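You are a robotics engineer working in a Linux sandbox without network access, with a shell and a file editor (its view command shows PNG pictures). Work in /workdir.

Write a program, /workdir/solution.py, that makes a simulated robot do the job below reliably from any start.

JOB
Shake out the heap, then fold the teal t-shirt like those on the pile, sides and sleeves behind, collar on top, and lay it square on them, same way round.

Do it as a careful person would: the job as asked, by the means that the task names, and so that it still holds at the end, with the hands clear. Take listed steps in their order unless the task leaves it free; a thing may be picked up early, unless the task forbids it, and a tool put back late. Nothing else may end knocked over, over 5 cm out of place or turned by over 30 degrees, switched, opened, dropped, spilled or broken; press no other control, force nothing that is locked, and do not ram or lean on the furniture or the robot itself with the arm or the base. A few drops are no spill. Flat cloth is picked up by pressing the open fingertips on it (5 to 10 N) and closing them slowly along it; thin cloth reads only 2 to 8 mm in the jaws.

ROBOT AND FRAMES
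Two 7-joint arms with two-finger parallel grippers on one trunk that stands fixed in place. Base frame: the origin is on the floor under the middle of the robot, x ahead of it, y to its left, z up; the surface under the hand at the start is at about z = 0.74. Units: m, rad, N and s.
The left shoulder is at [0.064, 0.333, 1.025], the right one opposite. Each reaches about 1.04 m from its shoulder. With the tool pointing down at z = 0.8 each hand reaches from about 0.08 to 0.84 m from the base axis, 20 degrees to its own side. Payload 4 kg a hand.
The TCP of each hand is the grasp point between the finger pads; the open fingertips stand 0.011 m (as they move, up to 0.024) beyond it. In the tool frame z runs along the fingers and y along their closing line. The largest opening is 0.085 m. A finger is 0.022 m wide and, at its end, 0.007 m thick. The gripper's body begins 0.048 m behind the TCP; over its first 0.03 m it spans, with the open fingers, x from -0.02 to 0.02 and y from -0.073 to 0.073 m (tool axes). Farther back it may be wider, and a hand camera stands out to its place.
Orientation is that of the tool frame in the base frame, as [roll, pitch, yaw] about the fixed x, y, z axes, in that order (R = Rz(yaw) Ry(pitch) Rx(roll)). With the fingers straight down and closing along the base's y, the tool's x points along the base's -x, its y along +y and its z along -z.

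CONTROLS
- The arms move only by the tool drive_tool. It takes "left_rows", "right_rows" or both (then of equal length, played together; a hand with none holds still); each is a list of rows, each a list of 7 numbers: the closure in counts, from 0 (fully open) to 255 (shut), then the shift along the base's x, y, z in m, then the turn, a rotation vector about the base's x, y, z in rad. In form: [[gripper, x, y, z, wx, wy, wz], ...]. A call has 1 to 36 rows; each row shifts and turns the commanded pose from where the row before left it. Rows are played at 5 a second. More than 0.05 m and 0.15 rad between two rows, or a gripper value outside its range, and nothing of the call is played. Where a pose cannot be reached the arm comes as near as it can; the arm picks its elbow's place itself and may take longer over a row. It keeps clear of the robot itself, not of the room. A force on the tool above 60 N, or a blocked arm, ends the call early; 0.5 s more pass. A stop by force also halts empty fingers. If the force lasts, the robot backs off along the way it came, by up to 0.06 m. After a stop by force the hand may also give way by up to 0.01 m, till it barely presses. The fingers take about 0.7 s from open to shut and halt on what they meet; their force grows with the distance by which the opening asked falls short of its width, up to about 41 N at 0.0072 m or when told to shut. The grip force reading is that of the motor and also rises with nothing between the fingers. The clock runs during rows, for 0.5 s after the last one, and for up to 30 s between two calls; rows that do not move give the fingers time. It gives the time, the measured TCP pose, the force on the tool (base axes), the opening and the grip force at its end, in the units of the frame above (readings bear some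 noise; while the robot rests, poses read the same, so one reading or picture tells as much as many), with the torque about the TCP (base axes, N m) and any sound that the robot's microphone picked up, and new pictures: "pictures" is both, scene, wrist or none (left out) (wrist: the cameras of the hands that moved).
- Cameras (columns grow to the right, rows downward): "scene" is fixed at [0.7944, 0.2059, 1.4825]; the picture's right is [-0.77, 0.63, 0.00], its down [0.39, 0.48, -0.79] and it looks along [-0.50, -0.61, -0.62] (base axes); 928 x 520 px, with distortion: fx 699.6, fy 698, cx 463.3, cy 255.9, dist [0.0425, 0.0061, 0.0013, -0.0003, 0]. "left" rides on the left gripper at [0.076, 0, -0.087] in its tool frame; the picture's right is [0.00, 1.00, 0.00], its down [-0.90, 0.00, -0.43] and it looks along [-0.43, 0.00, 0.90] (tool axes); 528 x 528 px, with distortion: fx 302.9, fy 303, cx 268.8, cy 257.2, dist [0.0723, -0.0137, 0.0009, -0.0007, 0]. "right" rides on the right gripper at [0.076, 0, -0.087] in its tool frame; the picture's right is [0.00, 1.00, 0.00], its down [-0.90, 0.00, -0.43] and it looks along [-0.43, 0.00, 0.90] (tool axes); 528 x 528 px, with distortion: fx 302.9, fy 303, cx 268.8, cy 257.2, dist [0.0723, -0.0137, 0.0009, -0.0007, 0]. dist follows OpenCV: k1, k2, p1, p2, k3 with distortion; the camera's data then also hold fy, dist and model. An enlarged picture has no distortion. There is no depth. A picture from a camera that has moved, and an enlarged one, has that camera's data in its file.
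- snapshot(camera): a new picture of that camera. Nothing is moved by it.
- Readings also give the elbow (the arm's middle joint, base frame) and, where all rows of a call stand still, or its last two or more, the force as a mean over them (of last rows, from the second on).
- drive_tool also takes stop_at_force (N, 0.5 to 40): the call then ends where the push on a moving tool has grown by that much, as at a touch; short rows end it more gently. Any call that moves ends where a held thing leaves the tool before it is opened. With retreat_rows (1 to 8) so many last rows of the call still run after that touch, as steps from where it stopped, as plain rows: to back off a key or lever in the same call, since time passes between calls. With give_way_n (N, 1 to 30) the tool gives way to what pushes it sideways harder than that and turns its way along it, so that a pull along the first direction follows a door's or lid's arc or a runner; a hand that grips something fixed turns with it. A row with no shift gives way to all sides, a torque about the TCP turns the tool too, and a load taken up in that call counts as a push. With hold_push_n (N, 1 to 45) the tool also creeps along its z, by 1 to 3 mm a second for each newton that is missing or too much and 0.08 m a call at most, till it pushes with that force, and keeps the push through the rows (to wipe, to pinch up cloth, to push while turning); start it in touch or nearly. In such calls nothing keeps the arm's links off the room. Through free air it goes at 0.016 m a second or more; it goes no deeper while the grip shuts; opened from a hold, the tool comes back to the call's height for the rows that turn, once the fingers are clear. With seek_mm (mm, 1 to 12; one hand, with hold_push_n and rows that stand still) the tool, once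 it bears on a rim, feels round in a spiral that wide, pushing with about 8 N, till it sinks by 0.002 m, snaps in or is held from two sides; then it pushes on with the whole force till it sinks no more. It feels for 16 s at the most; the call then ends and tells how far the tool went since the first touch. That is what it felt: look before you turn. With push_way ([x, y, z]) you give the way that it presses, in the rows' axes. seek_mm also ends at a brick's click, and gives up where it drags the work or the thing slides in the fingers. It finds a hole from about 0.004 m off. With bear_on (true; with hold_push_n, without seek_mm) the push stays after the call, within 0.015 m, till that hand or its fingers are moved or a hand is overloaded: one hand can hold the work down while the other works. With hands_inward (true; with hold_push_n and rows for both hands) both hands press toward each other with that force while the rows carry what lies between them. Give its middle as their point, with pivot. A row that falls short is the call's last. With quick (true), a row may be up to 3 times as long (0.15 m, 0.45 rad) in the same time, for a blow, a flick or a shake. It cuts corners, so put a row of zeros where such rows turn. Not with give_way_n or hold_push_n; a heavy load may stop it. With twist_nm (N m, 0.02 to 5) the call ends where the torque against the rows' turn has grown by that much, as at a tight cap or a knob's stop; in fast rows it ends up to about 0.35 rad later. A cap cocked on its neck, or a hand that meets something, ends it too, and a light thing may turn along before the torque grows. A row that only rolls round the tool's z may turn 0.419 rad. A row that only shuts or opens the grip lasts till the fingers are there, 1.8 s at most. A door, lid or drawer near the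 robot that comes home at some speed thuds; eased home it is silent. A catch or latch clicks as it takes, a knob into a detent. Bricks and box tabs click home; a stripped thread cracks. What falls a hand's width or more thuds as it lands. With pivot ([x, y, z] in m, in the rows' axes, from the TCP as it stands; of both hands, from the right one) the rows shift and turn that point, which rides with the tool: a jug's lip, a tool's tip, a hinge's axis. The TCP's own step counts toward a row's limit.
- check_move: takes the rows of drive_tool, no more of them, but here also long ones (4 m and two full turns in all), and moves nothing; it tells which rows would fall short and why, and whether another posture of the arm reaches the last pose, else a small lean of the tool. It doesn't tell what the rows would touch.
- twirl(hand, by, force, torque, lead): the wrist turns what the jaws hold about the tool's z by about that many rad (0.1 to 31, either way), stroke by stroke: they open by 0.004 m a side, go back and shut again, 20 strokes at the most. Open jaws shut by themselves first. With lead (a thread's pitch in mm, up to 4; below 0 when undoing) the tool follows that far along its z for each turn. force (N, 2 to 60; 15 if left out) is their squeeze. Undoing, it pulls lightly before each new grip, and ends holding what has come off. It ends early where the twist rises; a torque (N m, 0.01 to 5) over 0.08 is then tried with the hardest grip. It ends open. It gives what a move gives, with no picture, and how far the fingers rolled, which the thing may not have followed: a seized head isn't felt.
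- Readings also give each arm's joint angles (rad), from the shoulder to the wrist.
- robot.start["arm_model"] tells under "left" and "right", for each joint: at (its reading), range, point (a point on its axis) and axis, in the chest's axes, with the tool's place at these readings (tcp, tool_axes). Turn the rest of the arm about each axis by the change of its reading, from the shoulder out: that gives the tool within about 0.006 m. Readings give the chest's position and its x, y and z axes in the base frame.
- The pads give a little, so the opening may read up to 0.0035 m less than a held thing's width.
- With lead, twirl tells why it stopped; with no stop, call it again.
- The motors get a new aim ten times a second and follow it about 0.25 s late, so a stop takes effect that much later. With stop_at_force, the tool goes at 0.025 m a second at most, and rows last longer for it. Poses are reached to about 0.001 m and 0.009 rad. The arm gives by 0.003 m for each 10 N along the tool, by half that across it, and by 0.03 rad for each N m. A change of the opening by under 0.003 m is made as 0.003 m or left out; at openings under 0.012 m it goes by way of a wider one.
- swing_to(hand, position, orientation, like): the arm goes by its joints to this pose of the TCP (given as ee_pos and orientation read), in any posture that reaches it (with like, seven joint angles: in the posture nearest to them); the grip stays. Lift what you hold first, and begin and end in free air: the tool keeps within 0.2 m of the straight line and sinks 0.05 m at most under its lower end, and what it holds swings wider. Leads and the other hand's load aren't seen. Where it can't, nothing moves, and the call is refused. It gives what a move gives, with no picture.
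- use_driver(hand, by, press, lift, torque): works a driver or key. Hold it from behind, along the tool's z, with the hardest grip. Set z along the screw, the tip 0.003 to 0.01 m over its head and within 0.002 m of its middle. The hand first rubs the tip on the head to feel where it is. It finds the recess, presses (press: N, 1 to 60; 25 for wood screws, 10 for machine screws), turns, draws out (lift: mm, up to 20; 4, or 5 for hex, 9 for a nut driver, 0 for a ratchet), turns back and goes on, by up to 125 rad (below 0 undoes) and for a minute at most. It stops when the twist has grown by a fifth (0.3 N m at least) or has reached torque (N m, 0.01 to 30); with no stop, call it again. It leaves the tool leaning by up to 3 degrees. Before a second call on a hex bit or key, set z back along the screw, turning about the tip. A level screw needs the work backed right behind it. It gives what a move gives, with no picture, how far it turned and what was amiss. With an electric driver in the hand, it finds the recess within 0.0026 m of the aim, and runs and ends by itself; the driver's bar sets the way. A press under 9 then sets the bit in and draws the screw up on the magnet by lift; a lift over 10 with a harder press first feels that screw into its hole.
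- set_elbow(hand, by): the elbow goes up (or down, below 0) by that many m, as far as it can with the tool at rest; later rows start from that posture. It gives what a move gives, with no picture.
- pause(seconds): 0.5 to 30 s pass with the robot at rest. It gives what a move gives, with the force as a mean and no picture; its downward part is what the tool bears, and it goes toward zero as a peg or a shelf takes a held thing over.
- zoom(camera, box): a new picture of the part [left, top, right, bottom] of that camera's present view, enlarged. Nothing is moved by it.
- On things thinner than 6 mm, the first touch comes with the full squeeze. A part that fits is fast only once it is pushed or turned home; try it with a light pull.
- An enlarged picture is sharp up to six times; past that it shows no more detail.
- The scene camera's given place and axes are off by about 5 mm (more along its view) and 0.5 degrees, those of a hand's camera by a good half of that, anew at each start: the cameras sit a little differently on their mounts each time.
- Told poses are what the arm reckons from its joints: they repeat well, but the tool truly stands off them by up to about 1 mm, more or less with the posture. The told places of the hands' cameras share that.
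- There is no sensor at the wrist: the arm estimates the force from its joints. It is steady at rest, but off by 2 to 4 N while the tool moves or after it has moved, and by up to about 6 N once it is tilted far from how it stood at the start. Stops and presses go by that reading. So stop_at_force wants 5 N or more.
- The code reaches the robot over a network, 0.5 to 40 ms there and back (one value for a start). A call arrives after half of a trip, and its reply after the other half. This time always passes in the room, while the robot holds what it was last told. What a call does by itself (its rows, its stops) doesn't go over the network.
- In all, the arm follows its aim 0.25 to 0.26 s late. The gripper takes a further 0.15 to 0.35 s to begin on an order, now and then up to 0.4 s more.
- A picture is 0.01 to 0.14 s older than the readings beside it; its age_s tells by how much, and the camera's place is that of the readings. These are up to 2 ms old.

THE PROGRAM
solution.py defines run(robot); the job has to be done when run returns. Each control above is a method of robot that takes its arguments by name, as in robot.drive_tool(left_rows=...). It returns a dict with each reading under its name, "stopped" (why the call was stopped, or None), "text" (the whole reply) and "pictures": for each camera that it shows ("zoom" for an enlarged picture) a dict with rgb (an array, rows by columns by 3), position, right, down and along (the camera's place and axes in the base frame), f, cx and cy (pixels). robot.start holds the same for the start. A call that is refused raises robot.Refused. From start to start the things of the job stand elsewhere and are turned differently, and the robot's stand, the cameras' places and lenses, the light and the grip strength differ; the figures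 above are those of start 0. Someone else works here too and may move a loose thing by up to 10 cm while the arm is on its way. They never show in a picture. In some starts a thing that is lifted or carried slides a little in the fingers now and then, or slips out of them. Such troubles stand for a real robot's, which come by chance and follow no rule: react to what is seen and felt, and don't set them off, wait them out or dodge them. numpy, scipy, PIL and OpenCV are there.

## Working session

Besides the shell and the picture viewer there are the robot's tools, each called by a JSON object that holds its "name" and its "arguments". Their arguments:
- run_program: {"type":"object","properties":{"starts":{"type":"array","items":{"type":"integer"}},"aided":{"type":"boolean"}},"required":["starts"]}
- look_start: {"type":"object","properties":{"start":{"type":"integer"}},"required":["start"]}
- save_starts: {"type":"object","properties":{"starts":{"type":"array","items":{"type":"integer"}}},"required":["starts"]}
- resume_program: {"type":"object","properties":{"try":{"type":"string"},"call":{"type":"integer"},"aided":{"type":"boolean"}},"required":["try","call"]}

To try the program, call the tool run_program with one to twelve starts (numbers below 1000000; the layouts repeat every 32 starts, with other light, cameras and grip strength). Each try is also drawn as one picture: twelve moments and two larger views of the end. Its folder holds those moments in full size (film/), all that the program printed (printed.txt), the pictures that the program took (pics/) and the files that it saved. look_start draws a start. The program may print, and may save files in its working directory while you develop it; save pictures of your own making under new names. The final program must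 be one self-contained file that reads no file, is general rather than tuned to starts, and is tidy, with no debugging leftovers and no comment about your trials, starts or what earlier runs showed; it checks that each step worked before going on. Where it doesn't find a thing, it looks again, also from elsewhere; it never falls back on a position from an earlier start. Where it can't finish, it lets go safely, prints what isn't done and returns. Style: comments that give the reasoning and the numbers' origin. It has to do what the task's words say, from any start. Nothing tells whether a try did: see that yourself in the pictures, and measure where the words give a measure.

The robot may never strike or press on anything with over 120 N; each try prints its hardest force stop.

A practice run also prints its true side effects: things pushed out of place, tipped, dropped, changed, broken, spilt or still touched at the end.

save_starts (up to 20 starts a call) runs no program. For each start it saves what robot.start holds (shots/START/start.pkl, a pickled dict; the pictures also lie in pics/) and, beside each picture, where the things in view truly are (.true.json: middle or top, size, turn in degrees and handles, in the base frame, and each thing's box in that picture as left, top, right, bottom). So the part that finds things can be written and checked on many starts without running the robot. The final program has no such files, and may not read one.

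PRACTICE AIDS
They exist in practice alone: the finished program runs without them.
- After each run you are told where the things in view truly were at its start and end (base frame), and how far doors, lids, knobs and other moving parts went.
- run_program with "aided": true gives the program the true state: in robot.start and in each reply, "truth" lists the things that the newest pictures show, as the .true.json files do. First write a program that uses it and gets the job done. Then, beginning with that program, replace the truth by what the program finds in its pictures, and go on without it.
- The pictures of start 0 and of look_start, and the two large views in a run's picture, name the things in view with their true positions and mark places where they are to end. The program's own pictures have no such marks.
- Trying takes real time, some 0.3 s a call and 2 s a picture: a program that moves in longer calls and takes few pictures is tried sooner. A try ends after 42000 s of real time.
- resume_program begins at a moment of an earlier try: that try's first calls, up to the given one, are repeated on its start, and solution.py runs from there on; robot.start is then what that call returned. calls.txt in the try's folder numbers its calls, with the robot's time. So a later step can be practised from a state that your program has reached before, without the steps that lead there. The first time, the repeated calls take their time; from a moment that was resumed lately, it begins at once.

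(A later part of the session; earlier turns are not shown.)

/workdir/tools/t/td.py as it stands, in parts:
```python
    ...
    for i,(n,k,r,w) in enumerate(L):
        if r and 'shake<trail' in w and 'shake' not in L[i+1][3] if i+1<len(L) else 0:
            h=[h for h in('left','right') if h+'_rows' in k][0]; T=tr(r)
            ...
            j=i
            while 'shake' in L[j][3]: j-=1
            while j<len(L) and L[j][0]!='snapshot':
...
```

```bash
cd /workdir/tools/t; sed -i "s/'shake' not in L\[i+1\]\[3\]/'shake<' not in L[i+1][3]/; s/while 'shake' in L\[j\]\[3\]/while 'shake<' in L[j][3]/" td.py; python td.py 017; echo; python td.py 016
```

```text
132#190 r S1>H1 |h   0 t  -5,  46,  70#h   0 t -39, 108,  74|h 128 t  73,  83,   1|h 304 t  84,  81,   2|h 479 t  87,  84,   2
132#242 r S1>H1 |h   0 t -68, -19,  60#h   0 t -18,  85,  61|h 128 t -12,  74,   8|h 304 t  24,  68,   2|h 480 t  24,  69,   2
133#40 r S1>H1 |h   0 t  34, 156,  67#h   0 t -83,  -7,  64|h 128 t  17,   4,   2|h 304 t  21,   2,   2|h 480 t  26,   3,   2
133#53 r S1>H1 |h  -1 t-149,   7,  72#h   0 t -67,  10,  46|h 129 t -20, -14,   9|h 304 t  19, -12,   3|h 480 t  26,  -3,   2
133#199 r S0>H0 |h   0 t  58,  44,  62#h   0 t  46,  25,  58|h 127 t 115,  26,   2|h 304 t 119,  20,   2|h 481 t 119,  19,   2
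134#181 r S1>H1 |h  -1 t   8,  23,  72|h  -2 t -35,  79,  48#h   0 t -27,  94,  67|h 127 t  23,  78,   7|h 304 t  44,  96,   9|h 478 t  45,  96,   8
136#78 r S1>H1 |h   0 t -14,  86,  65|h   0 t -20,  68,  19#h   0 t -34,  66,  66|h 129 t  73,  51,   7|h 304 t  99,  51,   5|h 481 t 102,  52,   6
136#144 r S1>H1 |h  -1 t-127,  50,  61|h  -1 t -90,  30,  47#h   0 t -65,  40,  58|h 128 t  -4,  12,   2|h 301 t  21,  19,   7|h 480 t  20,  20,   7
140#75 r S1>H1 |h  -1 t  54,  62,  58|h   0 t  65, -40,  12#h   0 t  48, -34,  57|h 128 t 180, -27,   3|h 306 t 181, -25,   2|h 481 t 183, -25,   2
140#142 r S1>H1 |h   1 t -13,   3,  61|h   0 t   0, -17,  11#h   0 t  -5, -22,  63|h 130 t 129,  -3,   2|h 306 t 144,  -8,   1|h 481 t 144,  -8,   2
140#209 r S1>H1 |h   1 t -99,  31,  77|h   1 t -72, -16,  24#h   0 t -60, -37,  74|h 128 t  63,   8,   2|h 306 t 100,  18,   2|h 481 t 105,  14,   2
141#64 r S0>H0 |h   1 t  53, -19,  95#h   0 t  49,  54,  91|h 128 t 216,  30,   2|h 305 t 213,  25,   1|h 481 t 213,  25,   1
141#162 r S1>H1 |h  -1 t  67,  -6,  61#h   0 t -17, -40,  61|h 126 t 110, -30,   2|h 305 t 110, -36,   2|h 478 t 110, -36,   2
141#214 r S1>H1 |h   0 t -57, -26,  51#h   0 t  14,  17,  49|h 128 t 105,  15,   2|h 304 t 127,  30,   2|h 480 t 131,  32,   2
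142#54 r S1>H1 |h  -2 t -47,  62,  74|h  -2 t -62,  16,  29#h   0 t -59,  15,  71|h 128 t   5,  -5,   4|h 303 t  40,  -2,   4|h 479 t  41,   0,   4
142#107 r S1>H1 |h   1 t -63, -15,  87|h   1 t -64,  24,  39#h   0 t -58,  38,  88|h 129 t  95,  39,  11|h 304 t 115,  43,   2|h 482 t 116,  44,   2
142#173 r S1>H1 |h   0 t  69,  99,  85|h  -2 t  74,  48,  32#h   0 t  62,  70,  80|h 126 t 187,  33,   1|h 304 t 189,  34,   1|h 479 t 189,  34,   2
142#240 r S1>H1 |h  -1 t-125,  -5,  56|h  -1 t -20, -16,   2#h   0 t  -4, -26,  50|h 127 t 112, -14,   2|h 304 t 149, -23,   1|h 479 t 150, -23,   1
143#63 r S0>H0 |h   0 t -36,  62,  70|h  -3 t -60,  10,  25#h   0 t -54,  17,  71|h 127 t  67,  28,   2|h 303 t 126,  38,   1|h 479 t 127,  39,   1
143#118 r S1>H1 |h   1 t -70, 102, 115|h   0 t -87,  53,  56#h   0 t -87,  47, 106|h 130 t  46,  41,   2|h 304 t 131,  13,   1|h 480 t 133,  13,   1
143#171 r S1>H1 |h   0 t -47, -96,  49|h   0 t -76, -38,   2#h   0 t -90, -10,  40|h 128 t -51, -56,   2|h 305 t -13, -41,   2|h 479 t -12, -42,   2
145#47 r S1>H1 |h   0 t   9,  50,  54#h   0 t -33,  63,  57|h 129 t  81, 100,   3|h 306 t  76,  96,   2|h 480 t  78,  97,   2
145#163 r S1>H1 |h   0 t  55,  42,  70#h   0 t   2,  57,  68|h 128 t  77,  39,   1|h 305 t 116,  41,   1|h 479 t 121,  41,   2
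145#209 r S1>H1 |h   0 t   8,  35, 108#h   0 t -10,   5, 101|h 127 t 120,  15,   2|h 306 t  89, -23,   5|h 480 t  91, -23,   7
147#93 r S1>H1 |h   0 t -75,  93,  82#h   0 t -48,  52,  69|h 128 t -30,  32,   1|h 304 t  22,  44,   2|h 481 t  28,  47,   2
147#256 r S1>H1 |h   1 t -47,  91,  71#h   0 t -10,  15,  61|h 129 t  53,  10,   2|h 305 t 113,   3,   2|h 481 t 113,   3,   2
149#89 r S1>H1 |h   1 t 129,  13,  71|h  -1 t  29,  75,  10#h   0 t  71,  45,  61|h 127 t 188,  71,   2|h 305 t 194,  70,   2|h 478 t 196,  71,   2
149#156 r S1>H1 |h   1 t  11,  15,  45|h  -1 t   2,  14,   2#h   0 t  15,  12,  47|h 127 t  97,  27,   1|h 303 t 108,  28,   1|h 480 t 109,  28,   1
150#43 r S1>H1 |h  -2 t -18,   7,  61|h  -2 t -39,  43,  47#h   0 t -27,  45,  59|h 126 t  38,  63,   5|h 304 t  41,  61,   4|h 479 t  42,  61,   4
150#195 r S1>H1 |h  -2 t  15,  34,  50|h  -2 t  -2,  31,  11#h   0 t -14,  57,  51|h 126 t  60,  66,   2|h 304 t  73,  65,   2|h 478 t  86,  66,   2
150#212 r S1>H1 |h  -1 t-110,  63,  64|h  -2 t -47,  66,  47#h   0 t -19,  69,  59|h 127 t  14,  67,   8|h 304 t  25,  65,   8|h 479 t  26,  61,   8

103#89 r S0>H0 |h   1 t  44,  -4, 147#h   0 t -18, -52, 138|h 235 t 168, -34,   4|h 481 t 177, -45,   7
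106#95 r S1>H1 |h   0 t  20,   7,  91#h   0 t  62,  40,  88|h 235 t 178,  10,   6|h 481 t 177,  10,   2
107#88 r S0>H0 |h   2 t -99,-100,  96#h   0 t -70, -29,  75|h 237 t  43,   6,  17|h 482 t  46,   4,  17
116#86 r S1>H1 |h   1 t -21, -16,  99#h   0 t -36,  43,  80|h 235 t  56,  48,  23|h 479 t  70,  45,  23
120#75 r S0>H0 |h   0 t -73, 104, 278#h   0 t   1,  32, 153|h 234 t 251,  37,   5|h 478 t 258,  44,   2
123#91 r S0>H0 |h   0 t  36,  58, 105#h   0 t  45,  -1,  93|h 233 t 182,  -5,   2|h 481 t 182,  -5,   2
127#90 r S0>H0 |h   0 t -21, -69,  50#h   0 t -26, -67,  49|h 234 t  35, -65,   2|h 481 t  37, -65,   2
t98#38 r S1>H1 |h   0 t  23,  34, 104#h   0 t -41,  99,  96|h 235 t 104,  56,   2|h 480 t 105,  57,   2
t98#99 r S1>H1 |h  -1 t -87, -41,  53#h   0 t-108, -30,  55|h 232 t -33, -15,   2|h 480 t -27,  -3,   2
```

```bash
cd /workdir/sim; nproc; free -g | head -2; ls; wc -l *.py; cat cloth.py
```

```text
2
               total        used        free      shared  buff/cache   available
Mem:               3           0           3           0           0           3
cloth.py
drytest.py
fake.py
heap.py
heap1_0.npy
heap1_1.npy
heap1_2.npy
heap1_3.npy
heap1_4.npy
heap1_5.npy
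heap2_0.npy
heap2_1.npy
jit.py
render.py
t0.py
t1.py
t10.py
t11.py
t12.py
t2.py
t3.py
t4.py
t5.py
t6.py
t7.py
t8.py
t9.py
tryit.py
world.py
  144 cloth.py
   12 drytest.py
  142 fake.py
   10 heap.py
  180 jit.py
   71 render.py
   18 t0.py
   20 t1.py
   20 t10.py
   12 t11.py
   21 t12.py
   18 t2.py
   18 t3.py
   23 t4.py
   44 t5.py
    5 t6.py
   19 t7.py
   15 t8.py
   19 t9.py
   46 tryit.py
  105 world.py
  962 total
import numpy as np, cv2
from scipy.spatial import Delaunay
from jit import *
# half outline (u right, v up from hem); flag: the edge that starts here is a seam
HALF=[((0,0),0),((.23,0),1),((.23,.378),1),((.278,.357),0),((.36,.49),1),((.222,.607),1),((.085,.64),1),((.072,.657),0),((.04,.643),0),((0,.641),0)]
def outline():
    P=[p for p,_ in HALF]; S=[s for _,s in HALF]
    return np.array(P+[(-x,y) for x,y in P[-2:0:-1]]),S[:-1]+S[-2::-1]
def mesh(h,layers):
    P,S=outline(); Bp=[];seam=[]
    for i in range(len(P)):
        a,b=P[i],P[(i+1)%len(P)]; n=max(1,round(np.linalg.norm(b-a)/h))
        for k in range(n): Bp.append(a+(b-a)*k/n); seam.append(S[i] or (k==0 and S[i-1]))
    c=(P*1000).astype(np.float32); rng=np.random.default_rng(0)
    G=np.array([(x+h/2*(j%2),y) for j,y in enumerate(np.arange(0,.68,h*.866)) for x in np.arange(-.4,.4,h)])+rng.normal(0,h*.03,2)
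    G=np.array([g for g in G if cv2.pointPolygonTest(c,tuple(g*1000),True)>h*550])
    U=np.vstack([Bp,G]); T=Delaunay(U).simplices
    T=np.array([t for t in T if cv2.pointPolygonTest(c,tuple(U[t].mean(0)*1000),True)>0.3]); nb=len(Bp)
    for _ in range(5):
        A=np.zeros_like(U);C=np.zeros(len(U))
        for a,b in((0,1),(1,2),(2,0),(1,0),(2,1),(0,2)): np.add.at(A,T[:,a],U[T[:,b]]); np.add.at(C,T[:,a],1)
        U[nb:]=(A/C[:,None])[nb:]
    side=np.zeros(len(U)); tl=np.ones(len(T))
    if layers==2:
        sh=np.zeros(len(U),bool); sh[:nb]=seam; m=np.arange(len(U)); m[~sh]=len(U)+np.arange((~sh).sum())
        side=np.r_[np.where(sh,0,1),-np.ones((~sh).sum())]; U=np.vstack([U,U[~sh]]); tl=np.r_[tl,-tl]; T=np.vstack([T,m[T]])
    return U,T.astype(np.int32),side,tl
@jit
def build(X:V,U:V,T:I,n:int,nt:int,head:I,nxt:I,Pv:I,Pt:I,Ps:D,r:float,near:float,cell:float,cap:int):
    for i in range(32768): head[i]=-1
    for i in range(n):
        p=X[i]/cell; k=(int(p.x)&31)+((int(p.y)&31)<<5)+((int(p.z)&31)<<10); nxt[i]=head[k]; head[k]=i
    m=0
    for t in range(nt):
        ia=T[3*t]; ib=T[3*t+1]; ic=T[3*t+2]; a=X[ia]; b=X[ib]; c=X[ic]
        lo=(min(a,b,c)-r)/cell; hi=(max(a,b,c)+r)/cell; mid=(a+b+c)/3; um=(U[ia]+U[ib]+U[ic])/3
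        R=sqrt(max(sq(a-mid),sq(b-mid),sq(c-mid)))+r; R=R*R; N=cross(b-a,c-a); N=N/(norm(N)+1e-12)
        ea=cross(N,b-a); ea=ea/(norm(ea)+1e-12); eb=cross(N,c-b); eb=eb/(norm(eb)+1e-12); ec=cross(N,a-c); ec=ec/(norm(ec)+1e-12)
        for z in range(int(lo.z),int(hi.z)+1):
            for y in range(int(lo.y),int(hi.y)+1):
                for x in range(int(lo.x),int(hi.x)+1):
                    i=head[(x&31)+((y&31)<<5)+((z&31)<<10)]
                    while i>=0:
                        p=X[i]
                        if sq(p-mid)<R and sq(U[i]-um)>near*near and i!=ia and i!=ib and i!=ic:
                            d=dot(p-a,N)
                            if abs(d)<r and min(dot(p-a,ea),dot(p-b,eb),dot(p-c,ec))>-0.55*r and m<cap:
                                Pv[m]=i; Pt[m]=t; Ps[m]=1.0
                                if d<0: Ps[m]=-1.0
                                m+=1
                        i=nxt[i]
    return m
@jit
def near_boxes(X:V,n:int,Bx:V,nb:int,L:I,r:float):
    m=0
    for b in range(nb):
        c=Bx[8*b]; u=Bx[8*b+1]; v=Bx[8*b+2]; w=Bx[8*b+3]; h=Bx[8*b+4]; R=norm(h)+r+Bx[8*b+6].x
        for i in range(n):
            p=X[i]-c
            if sq(p)<R*R:
                q=max(abs(vec(dot(p,u),dot(p,v),dot(p,w)))-h,0.0)
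                if norm(q)<r+Bx[8*b+6].x: L[2*m]=i; L[2*m+1]=b; m+=1
    return m
@jit
def sub(X:V,O:V,Ve:V,Ac:V,X0:V,W:D,n:int,E:I,L:D,ne:int,Q:I,K:V,nq:int,T:I,Pv:I,Pt:I,Ps:D,m:int,Bx:V,nb:int,BL:I,mb:int,
        dt:float,drag:float,soft:float,th:float,mu:float,mus:float,lo:float,hi:float,bd:float,count:int,lim:float,M:D):
    for it in range(count):
        if it%2==0:
            for i in range(n): Ac[i]=vec(0,0,0); O[i]=X[i]+bd*Ve[i]
            for q in range(nq):
                a=Q[4*q]; b=Q[4*q+1]; c=Q[4*q+2]; d=Q[4*q+3]; k=K[q]; k0=k.x; k1=k.y; k2=k.z; k3=k.w
                f=k0*O[a]+k1*O[b]+k2*O[c]+k3*O[d]
                Ac[a]-=k0*f; Ac[b]-=k1*f; Ac[c]-=k2*f; Ac[d]-=k3*f
        g=vec(0,0,-9.81*dt); dd=1-drag*dt
        for i in range(n):
            O[i]=X[i]
            if W[i]>0: X[i]+=dt*(Ve[i]*dd+g+Ac[i]*(dt*W[i]))
            else: X[i]+=dt*Ve[i]
        for e in range(ne):
            a=E[2*e]; b=E[2*e+1]; p=X[a]-X[b]; s=1-L[e]/(norm(p)+1e-9); wa=W[a]; wb=W[b]
            p=p*(max(s,max(s,-1.0)*soft)/(wa+wb+1e-9)); X[a]-=wa*p; X[b]+=wb*p
        for j in range(m):
            i=Pv[j]; t=3*Pt[j]; a=T[t]; b=T[t+1]; c=T[t+2]; A=X[a]; u=X[b]-A; v=X[c]-A; p=X[i]-A
            N=cross(u,v); n2=sq(N)+1e-18; N1=N*(Ps[j]/sqrt(n2)); s=dot(p,N1)
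            if s>th: continue
            pn=cross(N,p)/n2; wb=dot(pn,v)*-1; wc=dot(pn,u); wb=wb*-1; wc=wc*-1; wa=1-wb-wc; mn=min(wa,wb,wc)
            if mn<-0.12:
                if s<0: Ps[j]=-Ps[j]
                continue
            wa=max(wa,0); wb=max(wb,0); wc=max(wc,0); f=1/(wa+wb+wc); wa*=f; wb*=f; wc*=f
            den=W[i]+wa*wa*W[a]+wb*wb*W[b]+wc*wc*W[c]
            if den<0.05: continue
            s=min(th-s,0.0003); rel=X[i]-O[i]-wa*(A-O[a])-wb*(X[b]-O[b])-wc*(X[c]-O[c]); vn=dot(rel,N1)
            s=min(s,max(0.00004-vn,0.0)); rel-=N1*vn
            f=(N1*s-rel*min(1.0,mus*s/(norm(rel)+1e-12)))/den
            X[i]+=f*W[i]; X[a]-=f*(wa*W[a]); X[b]-=f*(wb*W[b]); X[c]-=f*(wc*W[c])
        for b in range(nb): Bx[8*b]+=Bx[8*b+5]*dt
        for j in range(mb):
            i=BL[2*j]; b=8*BL[2*j+1]
            if W[i]==0: continue
            p=X[i]-Bx[b]; u=Bx[b+1]; v=Bx[b+2]; w=Bx[b+3]; h=Bx[b+4]; l=vec(dot(p,u),dot(p,v),dot(p,w))
            o=l-max(min(l,h),-h); s=norm(o); R=Bx[b+6].x
            if s<R:
                if s<1e-9: N1=p/(norm(p)+1e-9)
                else: N1=(o.x*u+o.y*v+o.z*w)/s
                rel=X[i]-O[i]-Bx[b+5]*dt; vn=dot(rel,N1); s=min(R-s,max(0.00006-vn,0.0)); rel-=N1*vn
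                X[i]+=N1*s-rel*min(1.0,Bx[b+6].y*s/(norm(rel)+1e-12))
        far=0.0; vm=0.0
        for i in range(n):
            p=X[i]; p2=max(min(p,hi),lo); o=p2-p; s=sq(o)
            if s>0 and W[i]>0:
                rel=p2-O[i]; rel-=o*(dot(rel,o)/s); p=p2-rel*min(1.0,mu*sqrt(s)/(norm(rel)+1e-12)); X[i]=p
            Ve[i]=(p-O[i])/dt; far=max(far,sq(p-X0[i])); vm+=sq(Ve[i])
        M[0]=sqrt(vm/n)
        if far>lim*lim: return -(it+1)
    return count
def v4(a): return np.ascontiguousarray(np.pad(np.asarray(a,float),((0,0),(0,4-np.shape(a)[1]))))
class Cloth:
    def __init__(s,h=0.0115,layers=1,c=0.02,mu=0.6,mus=0.45,drag=2.5,soft=0.03,dt=0.0004):
        s.h,s.layers,s.mu,s.mus,s.drag,s.soft,s.dt=h,layers,mu,mus,drag,soft,dt
        U,T,side,s.tl=mesh(h,layers); s.U,s.T,s.n,s.side=U,np.ascontiguousarray(T),len(U),side; s.th=0.003 if layers==1 else 0.002
        s.U4=v4(np.c_[U,side*h]); ed={}
        for k,t in enumerate(T):
            for i in range(3): ed.setdefault(tuple(sorted((t[i],t[(i+1)%3]))),[]).append((t[(i+2)%3],s.tl[k]))
        E=np.array(list(ed)); used=[set() for _ in U]; col=[]
        for a,b in E: k=min(set(range(20))-used[a]-used[b]); used[a].add(k); used[b].add(k); col.append(k)
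        s.E=np.ascontiguousarray(E[np.argsort(col,kind='stable')],np.int32); s.L=np.linalg.norm(U[s.E[:,0]]-U[s.E[:,1]],axis=1)
        Q=np.array([(*e,o[0][0],o[1][0]) for e,o in ed.items() if len(o)==2 and o[0][1]==o[1][1]]); Q=Q[np.random.default_rng(0).permutation(len(Q))]
        cr=lambda a,b:abs(a[:,0]*b[:,1]-a[:,1]*b[:,0]); cot=lambda a,b:(a*b).sum(1)/cr(a,b); x0,x1,x2,x3=(U[Q[:,i]] for i in range(4))
        c01,c02,c03,c04=cot(x1-x0,x2-x0),cot(x1-x0,x3-x0),cot(x0-x1,x2-x1),cot(x0-x1,x3-x1); A=(cr(x1-x0,x2-x0)+cr(x1-x0,x3-x0))/2
        s.K=np.ascontiguousarray(np.stack([c03+c04,c01+c02,-c01-c03,-c02-c04],1)*np.sqrt(9.81*c**3/(.866*h*h)/np.maximum(A,.6*h*h))[:,None]); s.Q=np.ascontiguousarray(Q,np.int32)
        s.X=v4(np.c_[U,0.745+side*s.th/2]); s.O=s.X.copy(); s.X0=s.X.copy(); s.Ve=0*s.X; s.Ac=0*s.X; s.W=np.ones(s.n); s.M=np.zeros(1)
        s.head=np.zeros(32768,np.int32); s.nxt=np.zeros(s.n,np.int32); s.cap=120000
        s.Pv=np.zeros(s.cap,np.int32); s.Pt=s.Pv.copy(); s.Ps=np.zeros(s.cap); s.BL=np.zeros(40*s.n,np.int32); s.m=-1; s.age=0
        s.lo=[-9,-9,0.7415]; s.hi=[9,9,9]
    def idx(s,u,v): return int(np.argmin(np.linalg.norm(s.U-[u,v],axis=1)))
    def step(s,t,Bx):
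        k=round(t/s.dt); mb=near_boxes(s.X,s.n,Bx,len(Bx),s.BL,0.02)
        while k>0:
            if s.m<0: s.m=build(s.X,s.U4,s.T,s.n,len(s.T),s.head,s.nxt,s.Pv,s.Pt,s.Ps,s.th+0.004,1.25*s.h,0.016,s.cap); s.X0[:]=s.X
            r=sub(s.X,s.O,s.Ve,s.Ac,s.X0,s.W,s.n,s.E,s.L,len(s.L),s.Q,s.K,len(s.Q),s.T,s.Pv,s.Pt,s.Ps,s.m,Bx,len(Bx),s.BL,mb,s.dt,s.drag,s.soft,s.th,s.mu,s.mus,s.lo,s.hi,0.004,k,0.003,s.M)
            if r<0: s.m=-1
            k-=abs(r)
def box(c,R,half,r,mu=0.5,vel=(0,0,0)): return v4([c,R[:,0],R[:,1],R[:,2],half,vel,[r,mu,0],[0,0,0]])
```

```bash
cd /workdir/sim; cat tryit.py; cat fake.py 2>/dev/null | head -200; cat ../tools/t/ph.py
```

```text
# usage: tryit.py [key=value ...] starts...
import sys; sys.path.insert(0,'/workdir')
from fake import *
import fold, traceback, io, contextlib, time
from multiprocessing import Pool
O=dict(mu=.6,mus=.45,c=.024,layers=1,slip=0,seed=0,init='loose',steps=5,size=200,per=7); O.update({k:(v if k=='init' else eval(v)) for k,v in(a.split('=') for a in sys.argv[1:] if '=' in a)})
for k in O:
    if k.isupper(): setattr(fold,k,O[k])
def held(w): return ' '.join(f"{n[0]}{w.c.U[H.held].mean(0).round(2)}±{w.c.U[H.held].std(0).max():.2f}" for n,H in w.H.items() if len(H.held))
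def job(n):
    out=f'/tmp/fake{n}'; os.makedirs(out,exist_ok=True); open(out+'/warn.txt','w'); L=O['layers']
    f=Fake(n,True,out,O['seed'],O['slip'],c=O['c'],mu=O['mu'],mus=O['mus'],layers=L,h=.0115 if L==1 else .013); w=f.w; rng=np.random.default_rng(n+O['seed'])
    if O['init']=='heap': f.begin(np.load(f'/workdir/sim/heap{L}_{(n+O["seed"])%(6 if L==1 else 2)}.npy')@rz(rng.uniform(0,6)).T+[f.heap[0],max(f.heap[1],w.wall+.2),0])
    elif O['init']=='loose': w.place(.6,w.wall+.36,rng.uniform(-.2,.2),rng.choice([-1,1])); w.c.X[:,1]=np.maximum(w.c.X[:,1],w.wall+.003); w.go(1.); f.begin()
    else: w.place(max(.26,w.pile[0]-.17)+.27,max(w.wall,w.pile[1]-.7)+.345,-np.radians(77),1 if O['init']=='up' else -1); w.go(1.); f.begin()
    buf=open(out+'/log.txt','w+',1)
    class J(fold.Job):
        n=0
        def step(self):
            self.n+=1
            return True if self.n>O['steps'] else fold.Job.step(self)
    def survey(j):
        j.arms.unpark(j.lookouts()); p=f.w.pile; j.pile=np.r_[p[:2]-.068*fold.heading(np.degrees(p[2])),np.degrees(p[2])]; j.wall=f.w.wall; j.right=max(j.wall,j.pile[1]-.7); j.near=max(.26,j.pile[0]-.17)
    if O['init'] in('up','down'): J.survey=survey
    def wrap(name,kind):
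        def g(self,*a,**k):
            n0=f.n
            try: return getattr(fold.Job,name)(self,*a,**k)
            finally: print(f'  {name} calls {n0+1}-{f.n} t={w.t:.0f} cpu={time.process_time():.0f} {held(w)}'); w.shot(kind,f'{n} {name}')
        setattr(J,name,g)
    for name,kind in dict(grasp='side',trail='top',lay='top',take_sleeve='top',fold_across='top',fold_onto_pile='top').items(): wrap(name,kind)
    if O['init']=='loose':
        def grasp(self):
            J.grasp=fold.Job.grasp; self.hang=.56; self.arms.pinch({'right':self.arms.facing('right',w.at(rng.uniform(-.08,.08),.54)[:2],.74)},.06)
        J.grasp=grasp
    f.filming=len(sys.argv)>1 and O.get('film',0)
    with contextlib.redirect_stdout(buf):
        os.chdir(out); open('log.txt','a'); import logbot; logbot.log=lambda *a:print(*a,file=open(out+'/calls.txt','a')); open(out+'/calls.txt','w')
        try: J(logbot.Logged(f,1e9,False)).run()
        except Exception: traceback.print_exc(file=buf)
    X=(w.c.X[:,:3]-[*w.pile[:2],.783])@rz(w.pile[2]); w.shot('top',str(n))
    print(f'== {n} W{w.wall:.2f} pile {w.pile.round(2)} t={w.t:.0f} box',X.min(0).round(3),X.max(0).round(3)); buf.seek(0); print(buf.read()+'; '.join(x[5:] for x in f.warn if 'left q2' not in x),flush=True)
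    pickle.dump(w.film,open(out+'/film.pkl','wb')); return w.film
if __name__=='__main__':
    with Pool(2) as p: R=p.map(job,[int(a) for a in sys.argv[1:] if '=' not in a],1)
    z=O['size']; sheet([cv2.resize(i,(z,z),interpolation=cv2.INTER_AREA) for r in R for i in r+[0*r[0]]*(-len(r)%O['per'])],per=O['per'])
from world import *
from kin import Arm
class Refused(Exception): pass
WALL=[-0.6,-0.703,-0.54,-0.537,-0.585,-0.6,-0.545,-0.535,-0.597,-0.5,-0.497,-0.49,-0.535,-0.497,-0.6,-0.587,-0.502,-0.492,-0.6,-0.49,-0.495,-0.603,-0.593,-0.49,-0.5,-0.487,-0.54,-0.5,-0.54,-0.5,-0.492,-0.482]
NEAR=[min((.195,.243,.295),key=lambda e:abs(e-x-.005)) for x in[.22,.19,.245,.19,.20,.22,.21,.24,.20,.20,.29,.19,.24,.235,.21,.20,.24,.22,.19,.22,.27,.19,.20,.2,.25,.2,.25,.2,.22,.265,.2,.2]]
def seg(a,b,r):
    n=max(2,int(np.linalg.norm(b-a)/.025)); return np.c_[np.linspace(a,b,n),np.full(n,r)]
def spheres(A,q,w):
    p,R,P,_=A.fk(q,True); t=lambda *v:p+R@v
    L={'upper':seg(P[1],P[3],.05),'fore':seg(P[3],P[5],.045),'wrist':seg(P[5],t(0,0,-.1),.043),
       'cam':np.array([[*t(.082,0,-.1),.03],[*t(.058,.03,-.155),.02],[*t(.058,-.03,-.155),.02]]),
       'hand':np.array([[*t(0,g*(.031+w*.26),-.063),.02] for g in(-1,1)]),'tip':np.array([[*t(0,g*(w/2+.003),tipz(w)-.008-k),.008] for g in(-1,1) for k in(0,.025)])}
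    L['base']=seg(P[1]*[1,1,0]+[0,0,.76],P[1],.05); return L
class Fake:
    Refused=Refused
    def __init__(s,n,cloth=True,out='.',seed=0,slip=0,state=None,**k):
        st=pickle.load(open(f'/workdir/shots/{n%32}/start.pkl','rb')); s.rng=np.random.default_rng(seed+n); s.out=out; s.cloth=cloth; s.slip=slip
        T=[t for c in('left','right','scene') for t in json.load(open(f'/workdir/shots/{n%32}/pics/000_{c}.true.json'))['things']]
        f=[t for t in T if t['name'].startswith('folded') and t['centre'][2]>.77]; pile=(*f[0]['centre'][:2],np.radians(f[0]['yaw']+90)) if f else(NEAR[n%32]+.23,WALL[n%32]+.76,.05)
        s.w=w=World(WALL[n%32],NEAR[n%32],pile,**k); s.A={h:Arm(st,h) for h in w.H}; s.q={h:np.array(state[h+'_joint angles']) if state else s.A[h].at.copy() for h in w.H}; s.n=0; s.warn=[]; s.worst={}; s.k=0
        s.cam={}; s.cmd={}; s.F={h:0. for h in w.H}; s.lag={}; s.gq={h:[] for h in w.H}
        for h,H in w.H.items():
            H.p,H.R=s.A[h].fk(s.q[h]); s.cmd[h]=(H.p.copy(),H.R.copy()); s.lag[h]=[s.cmd[h]]*2; c=st['pictures'][h]; p0,R0=s.A[h].fk(s.A[h].at)
            s.cam[h]=(dict(c,rgb=None),R0.T@(c['position']-p0),{a:R0.T@c[a] for a in('right','down','along')},s.rng.normal(0,.0017,3),Rot.from_rotvec(s.rng.normal(0,.003,3)).as_matrix())
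        s.scene=dict(st['pictures']['scene'],rgb=None); w.arms=s.arm_boxes; s.heap=[t for t in T if t['name']=='teal t-shirt'][0]['centre']
        s.st0=st
    def begin(s,X=None):
        if X is not None: c=s.w.c; c.X[:,:3]=X; c.Ve[:]=0; c.m=-1
        s.start=dict(s.reply(['left','right','scene']),arm_model=s.st0['arm_model']); return s
    def arm_boxes(s):
        L=[]
        for h,A in s.A.items():
            p,R,P,_=A.fk(s.q[h],True)
            for a,b in((P[1]*[1,1,0]+[0,0,.74],P[1]),(P[1],P[3]),(P[3],P[5]),(P[5],p-.145*R[:,2])):
                z=(b-a)/np.linalg.norm(b-a); x=np.cross(z,[.1,.9,.2]); x/=np.linalg.norm(x); L.append(((a+b)/2,np.stack([x,np.cross(z,x),z],1),[.035,.035,np.linalg.norm(b-a)/2],(235,235,235)))
        return L
    def picture(s,n):
        if n=='scene': c=dict(s.scene); c['rgb']=render.draw(c,928,520,s.w,s.w.boxes())
        else:
            c,p,ax,dp,dR=s.cam[n]; H=s.w.H[n]; c=dict(c,position=H.p+H.R@p,**{a:H.R@v for a,v in ax.items()})
            c['rgb']=render.draw(dict(c,position=H.p+H.R@(p+dp),**{a:H.R@dR@v for a,v in ax.items()}),528,528,s.w,s.w.boxes())
        return c
    def reply(s,pics=(),stop=None):
        r={'time':round(s.w.t,1),'text':'','stopped':stop,'chest position':[0,0,1.0247],'chest axes':np.eye(3).tolist(),'pictures':{n:s.picture(n) for n in pics}}
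        for h,H in s.w.H.items():
            r.update({h+'_ee_pos':H.p.round(4).tolist(),h+'_orientation':Rot.from_matrix(H.R).as_euler('xyz').tolist(),h+'_joint angles':s.q[h].round(3).tolist(),
                      h+'_width':(H.read if H.shut else round(H.w,4)),h+'_contact_force':[0,0,round(s.F[h],1)],h+'_elbow':s.A[h].fk(s.q[h],True)[2][3].tolist()})
        if getattr(s,'aided',0): r['truth']=[dict(name='teal t-shirt',own_corners=[s.w.at(*p).round(3).tolist() for p in((-.23,0),(.23,0),(.36,.49),(-.36,.49))],neck=s.w.at(0,.641).round(3).tolist(),lies_open=0,top_z=0,centre=s.w.c.X[:,:3].mean(0).tolist())]
        return r
    def note(s,t):
        k,_,v=t.partition('='); v=float(v.split()[0]) if v else 0; big=any(w in k for w in('step','reach','long')); s.worst=getattr(s,'worst',{})
        if k not in s.worst or (v>s.worst[k][0])==big: s.worst[k]=(v,s.n)
        t=f'call {s.n}: {t}'
        if not any(x.split('=')[0]==t.split('=')[0] for x in s.warn): s.warn.append(t); open(s.out+'/warn.txt','a').write(t+'\n')
    def check(s):
        w=s.w; S={h:spheres(s.A[h],s.q[h],w.H[h].w) for h in s.A}
        for h,L in S.items():
            if s.q[h][1]<-0.35 and s.n>3: s.note(f'{h} q2 ={s.q[h][1]:.2f}')
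            e=L['upper'][-1,1]-w.wall
            if e<.115: s.note(f'{h} elbow wall ={e:.3f}')
            for k,b in L.items():
                if k=='base': continue
                sup=np.array([w.support(x) for x in b])
                for nm,d,lim in(('wall',b[:,1]-w.wall,.012),('back',w.back-b[:,0],.012),('table',b[:,2]-sup+(k=='tip'),.003),('pole',np.hypot(b[:,0]-.05,b[:,1])-.025,.02)):
                    if (d-b[:,3]).min()<lim: s.note(f'{h} {k} {nm} ={(d-b[:,3]).min():.3f}')
        for k,a in S['left'].items():
            for j,b in S['right'].items():
                d=(np.linalg.norm(a[:,None,:3]-b[:,:3],axis=2)-a[:,3:]-b[:,3]).min()
                if d<.025: s.note(f'left {k} right {j} ={d:.3f}')
    def solve(s,h,p,R):
        q,e=s.A[h].ik(p,R,s.q[h]); dq=abs(q-s.q[h]).max(); s.q[h]=q
        if dq>.45: s.note(f'{h} joint step ={dq:.2f}')
        if e>.002: s.note(f'{h} unreachable ={e:.3f} at {p.round(2)}'); return s.A[h].fk(q)
        return p,R
    def run(s,T,to,limit=60,push=None):
        w=s.w; N=max(1,round(T/.01)); A=dict(s.cmd); rv={h:Rot.from_matrix(t[1]@A[h][1].T).as_rotvec() for h,t in to.items()}
        for k in range(1,N+1):
            P={}
            for h,H in w.H.items():
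                if h in to: s.cmd[h]=(A[h][0]+(to[h][0]-A[h][0])*k/N,Rot.from_rotvec(rv[h]*k/N).as_matrix()@A[h][1] if abs(rv[h]).max()>1e-9 else A[h][1])
                x=s.cmd[h]
                for j in(0,1): y=s.lag[h][j]; x=s.lag[h][j]=(y[0]+(x[0]-y[0])*.12,y[1]+(x[1]-y[1])*.12)
                u,_,v=np.linalg.svd(x[1]); p,R=x[0].copy(),u@v; tips=[p+R@[0,g*H.w/2,tipz(H.w)] for g in(-1,1)]
                pen=max(w.support(t)+.002-t[2]+.011*abs(R[2,0]) for t in tips); s.F[h]=max(pen,0)*3300; p[2]+=max(pen,0); P[h]=(p,R)
                if push and h in push[0] and (H.aim>=H.w or s.F[h]>push[1]):
                    d=np.array([0,0,np.clip((s.F[h]-push[1])*.002,-.016,.03)*.01]); A[h]=(A[h][0]+d,A[h][1]); s.cmd[h]=(s.cmd[h][0]+d,s.cmd[h][1]); s.lag[h]=[(a+d,b) for a,b in s.lag[h]]; s.crept[h]=s.crept[h]+d
                    if h in to: to[h]=(to[h][0]+d,to[h][1])
                while s.gq[h] and s.gq[h][0][0]<=w.t: H.aim=s.gq[h].pop(0)[1]
            if s.cloth: w.tick(P)
            else:
                w.t+=.01
                for h,H in w.H.items(): H.p,H.R=P[h]; H.w+=np.clip(H.aim-H.w,-.001,.001); H.shut=H.w<.001; H.read=.0048
            if limit<20 and len(to)==2 and all(len(H.held) for H in w.H.values()):
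                a,b=(H.held for H in w.H.values()); X=w.c.X[:,:3]; U=w.c.U
                if (np.linalg.norm(X[a][:,None]-X[b],axis=2)/np.linalg.norm(U[a][:,None]-U[b],axis=2).clip(.05)).max()>1.025: s.F['left']=99
            if max(s.F.values())>limit:
                for h,H in w.H.items(): s.cmd[h]=(H.p-[0,0,min(s.F[h],4)/3300],H.R); s.lag[h]=[s.cmd[h]]*2
                return True
    def done(s,pics,stop=None):
        if s.cloth and getattr(s,'filming',0): s.w.shot('side' if max(H.p[2]*(len(H.held)>0) for H in s.w.H.values())>1.0 else 'top',f'#{s.n}')
        return s.reply(pics,stop)
    def drive_tool(s,left_rows=None,right_rows=None,pictures='none',quick=False,stop_at_force=None,hold_push_n=None,push_way=None):
        s.n+=1; rows={h:np.array(r,float) for h,r in(('left',left_rows),('right',right_rows)) if r is not None}; m=3 if quick else 1; n=len(next(iter(rows.values()))); stop=None; w=s.w
        for r in rows.values():
            if len(r)!=n or not 1<=n<=36 or np.linalg.norm(r[:,1:4],axis=1).max()>.05*m or np.linalg.norm(r[:,4:],axis=1).max()>.42*m or r[:,0].min()<0 or r[:,0].max()>255 or not np.isfinite(r).all(): raise ValueError('bad rows')
        push=hold_push_n and(list(rows),hold_push_n); aim={h:s.cmd[h] for h in rows}; s.crept={h:np.zeros(3) for h in rows}; t0=w.t; had={h:len(H.held) for h,H in w.H.items()}
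        for i in range(n):
            to={}; T=.2
            for h,r in rows.items():
                aim[h]=(aim[h][0]+r[i,1:4],Rot.from_rotvec(r[i,4:]).as_matrix()@aim[h][1]); to[h]=s.solve(h,aim[h][0]+s.crept[h],aim[h][1]); g=.085*(1-r[i,0]/255); H=w.H[h]
                last=s.gq[h][-1][1] if s.gq[h] else H.aim
                if abs(g-last)>1e-4:
                    s.gq[h].append((w.t+.25,g))
                    if not any(x[i,1:].any() for x in rows.values()): T=max(T,.45+abs(g-H.w)/.1)
                if stop_at_force: T=max(T,np.linalg.norm(r[i,1:4])/.025)
            s.check()
            if s.run(T,to,stop_at_force or 60,push):
                stop='the force on the tool changed by as much as was asked' if stop_at_force else 'the force on the tool passed its limit at 60 N'
                if not stop_at_force: s.note('60 N stop')
                break
            for h,H in w.H.items():
                if len(H.held) and H.p[2]>.85 and s.rng.random()<s.slip: H.held=H.held[:0]; H.read=0.; stop=f'stopped in row {i} ({h} hand): the held thing left the tool'; s.note('slip')
            if stop: break
        s.run(.5,{},push=push)
        for h in rows: s.q[h]=s.A[h].ik(*s.cmd[h],s.q[h])[0]
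        if w.t-t0>3.1 and s.n>3: s.note(f'long call ={w.t-t0:.1f}')
        return s.done({'none':[],'scene':['scene'],'wrist':list(rows),'both':list(rows)+['scene']}[pictures],stop)
    def swing_to(s,hand,position,orientation,like=None):
        s.n+=1; q0=s.q[hand]; q,e=s.A[hand].ik(np.array(position),Rot.from_euler('xyz',orientation).as_matrix(),q0 if like is None else like,200)
        if e>.003: s.note('swing refused'); raise Refused('no posture')
        for k in range(1,13): s.q[hand]=q0+(q-q0)*k/12; s.check(); s.run(.2,{hand:s.A[hand].fk(s.q[hand])})
        s.run(.5,{}); return s.done([])
    def pause(s,seconds): s.n+=1; s.run(seconds,{}); return s.done([])
    def snapshot(s,camera): s.n+=1; return s.reply([camera])
if __name__=='__main__':
    for run,n in(('008_start11',11),('008_start24',24),('007_start20',20)):
        f=Fake(n,False,'/tmp'); L=pickle.load(open(f'/workdir/runs/{run}/log.pkl','rb'))
        for i,(name,k,r) in enumerate(L):
            k=dict(k); k.pop('pictures',0); getattr(f,name)(**k)
            print(i+1,*[f"{np.round(r[h+'_joint angles'],2)[[0,1,2,4]]} {f.q[h][[0,1,2,4]].round(2)} |" for h in f.q],r['time'])
            for h in f.q: f.q[h]=np.array(r[h+'_joint angles']); f.cmd[h]=f.A[h].fk(f.q[h]); f.lag[h]=[f.cmd[h]]*2
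        print(*f.warn,sep='\n')
import glob,re,sys,numpy as np,collections
S=collections.defaultdict(list)
for d in sorted(glob.glob('/workdir/runs/%s_*'%sys.argv[1])):
    t0=0
    for m in re.finditer(r'^#(\d+) (\w+)\[(\d+)\] (\S+) t=([\d.]+) wall=(\d+)\(\+(\d+)\)',open(d+'/log.txt').read(),re.M):
        t=float(m[5]); dt=t-t0; t0=t
        k='<'.join(m[4].split('<')[:4]); k=re.sub(r'<(shake_out|work_on_table|step|lay_again).*','',k)
        S[k].append((int(m[3]),dt,int(m[7])))
for k,v in sorted(S.items(),key=lambda kv:-sum(x[2] for x in kv[1]))[:24]:
    v=np.array(v); r=v[:,2]/np.maximum(v[:,1],.5)
    print(f'{k:36} n={len(v):3} rows {v[:,0].mean():4.1f}/{v[:,0].max():2.0f} sim {np.median(v[:,1]):.1f}/{v[:,1].max():.1f} wall {np.median(v[:,2]):4.0f}/{v[:,2].max():4.0f} rate {np.median(r):4.0f}/{r.max():4.0f} total {v[:,2].sum()/12:5.0f}')
```

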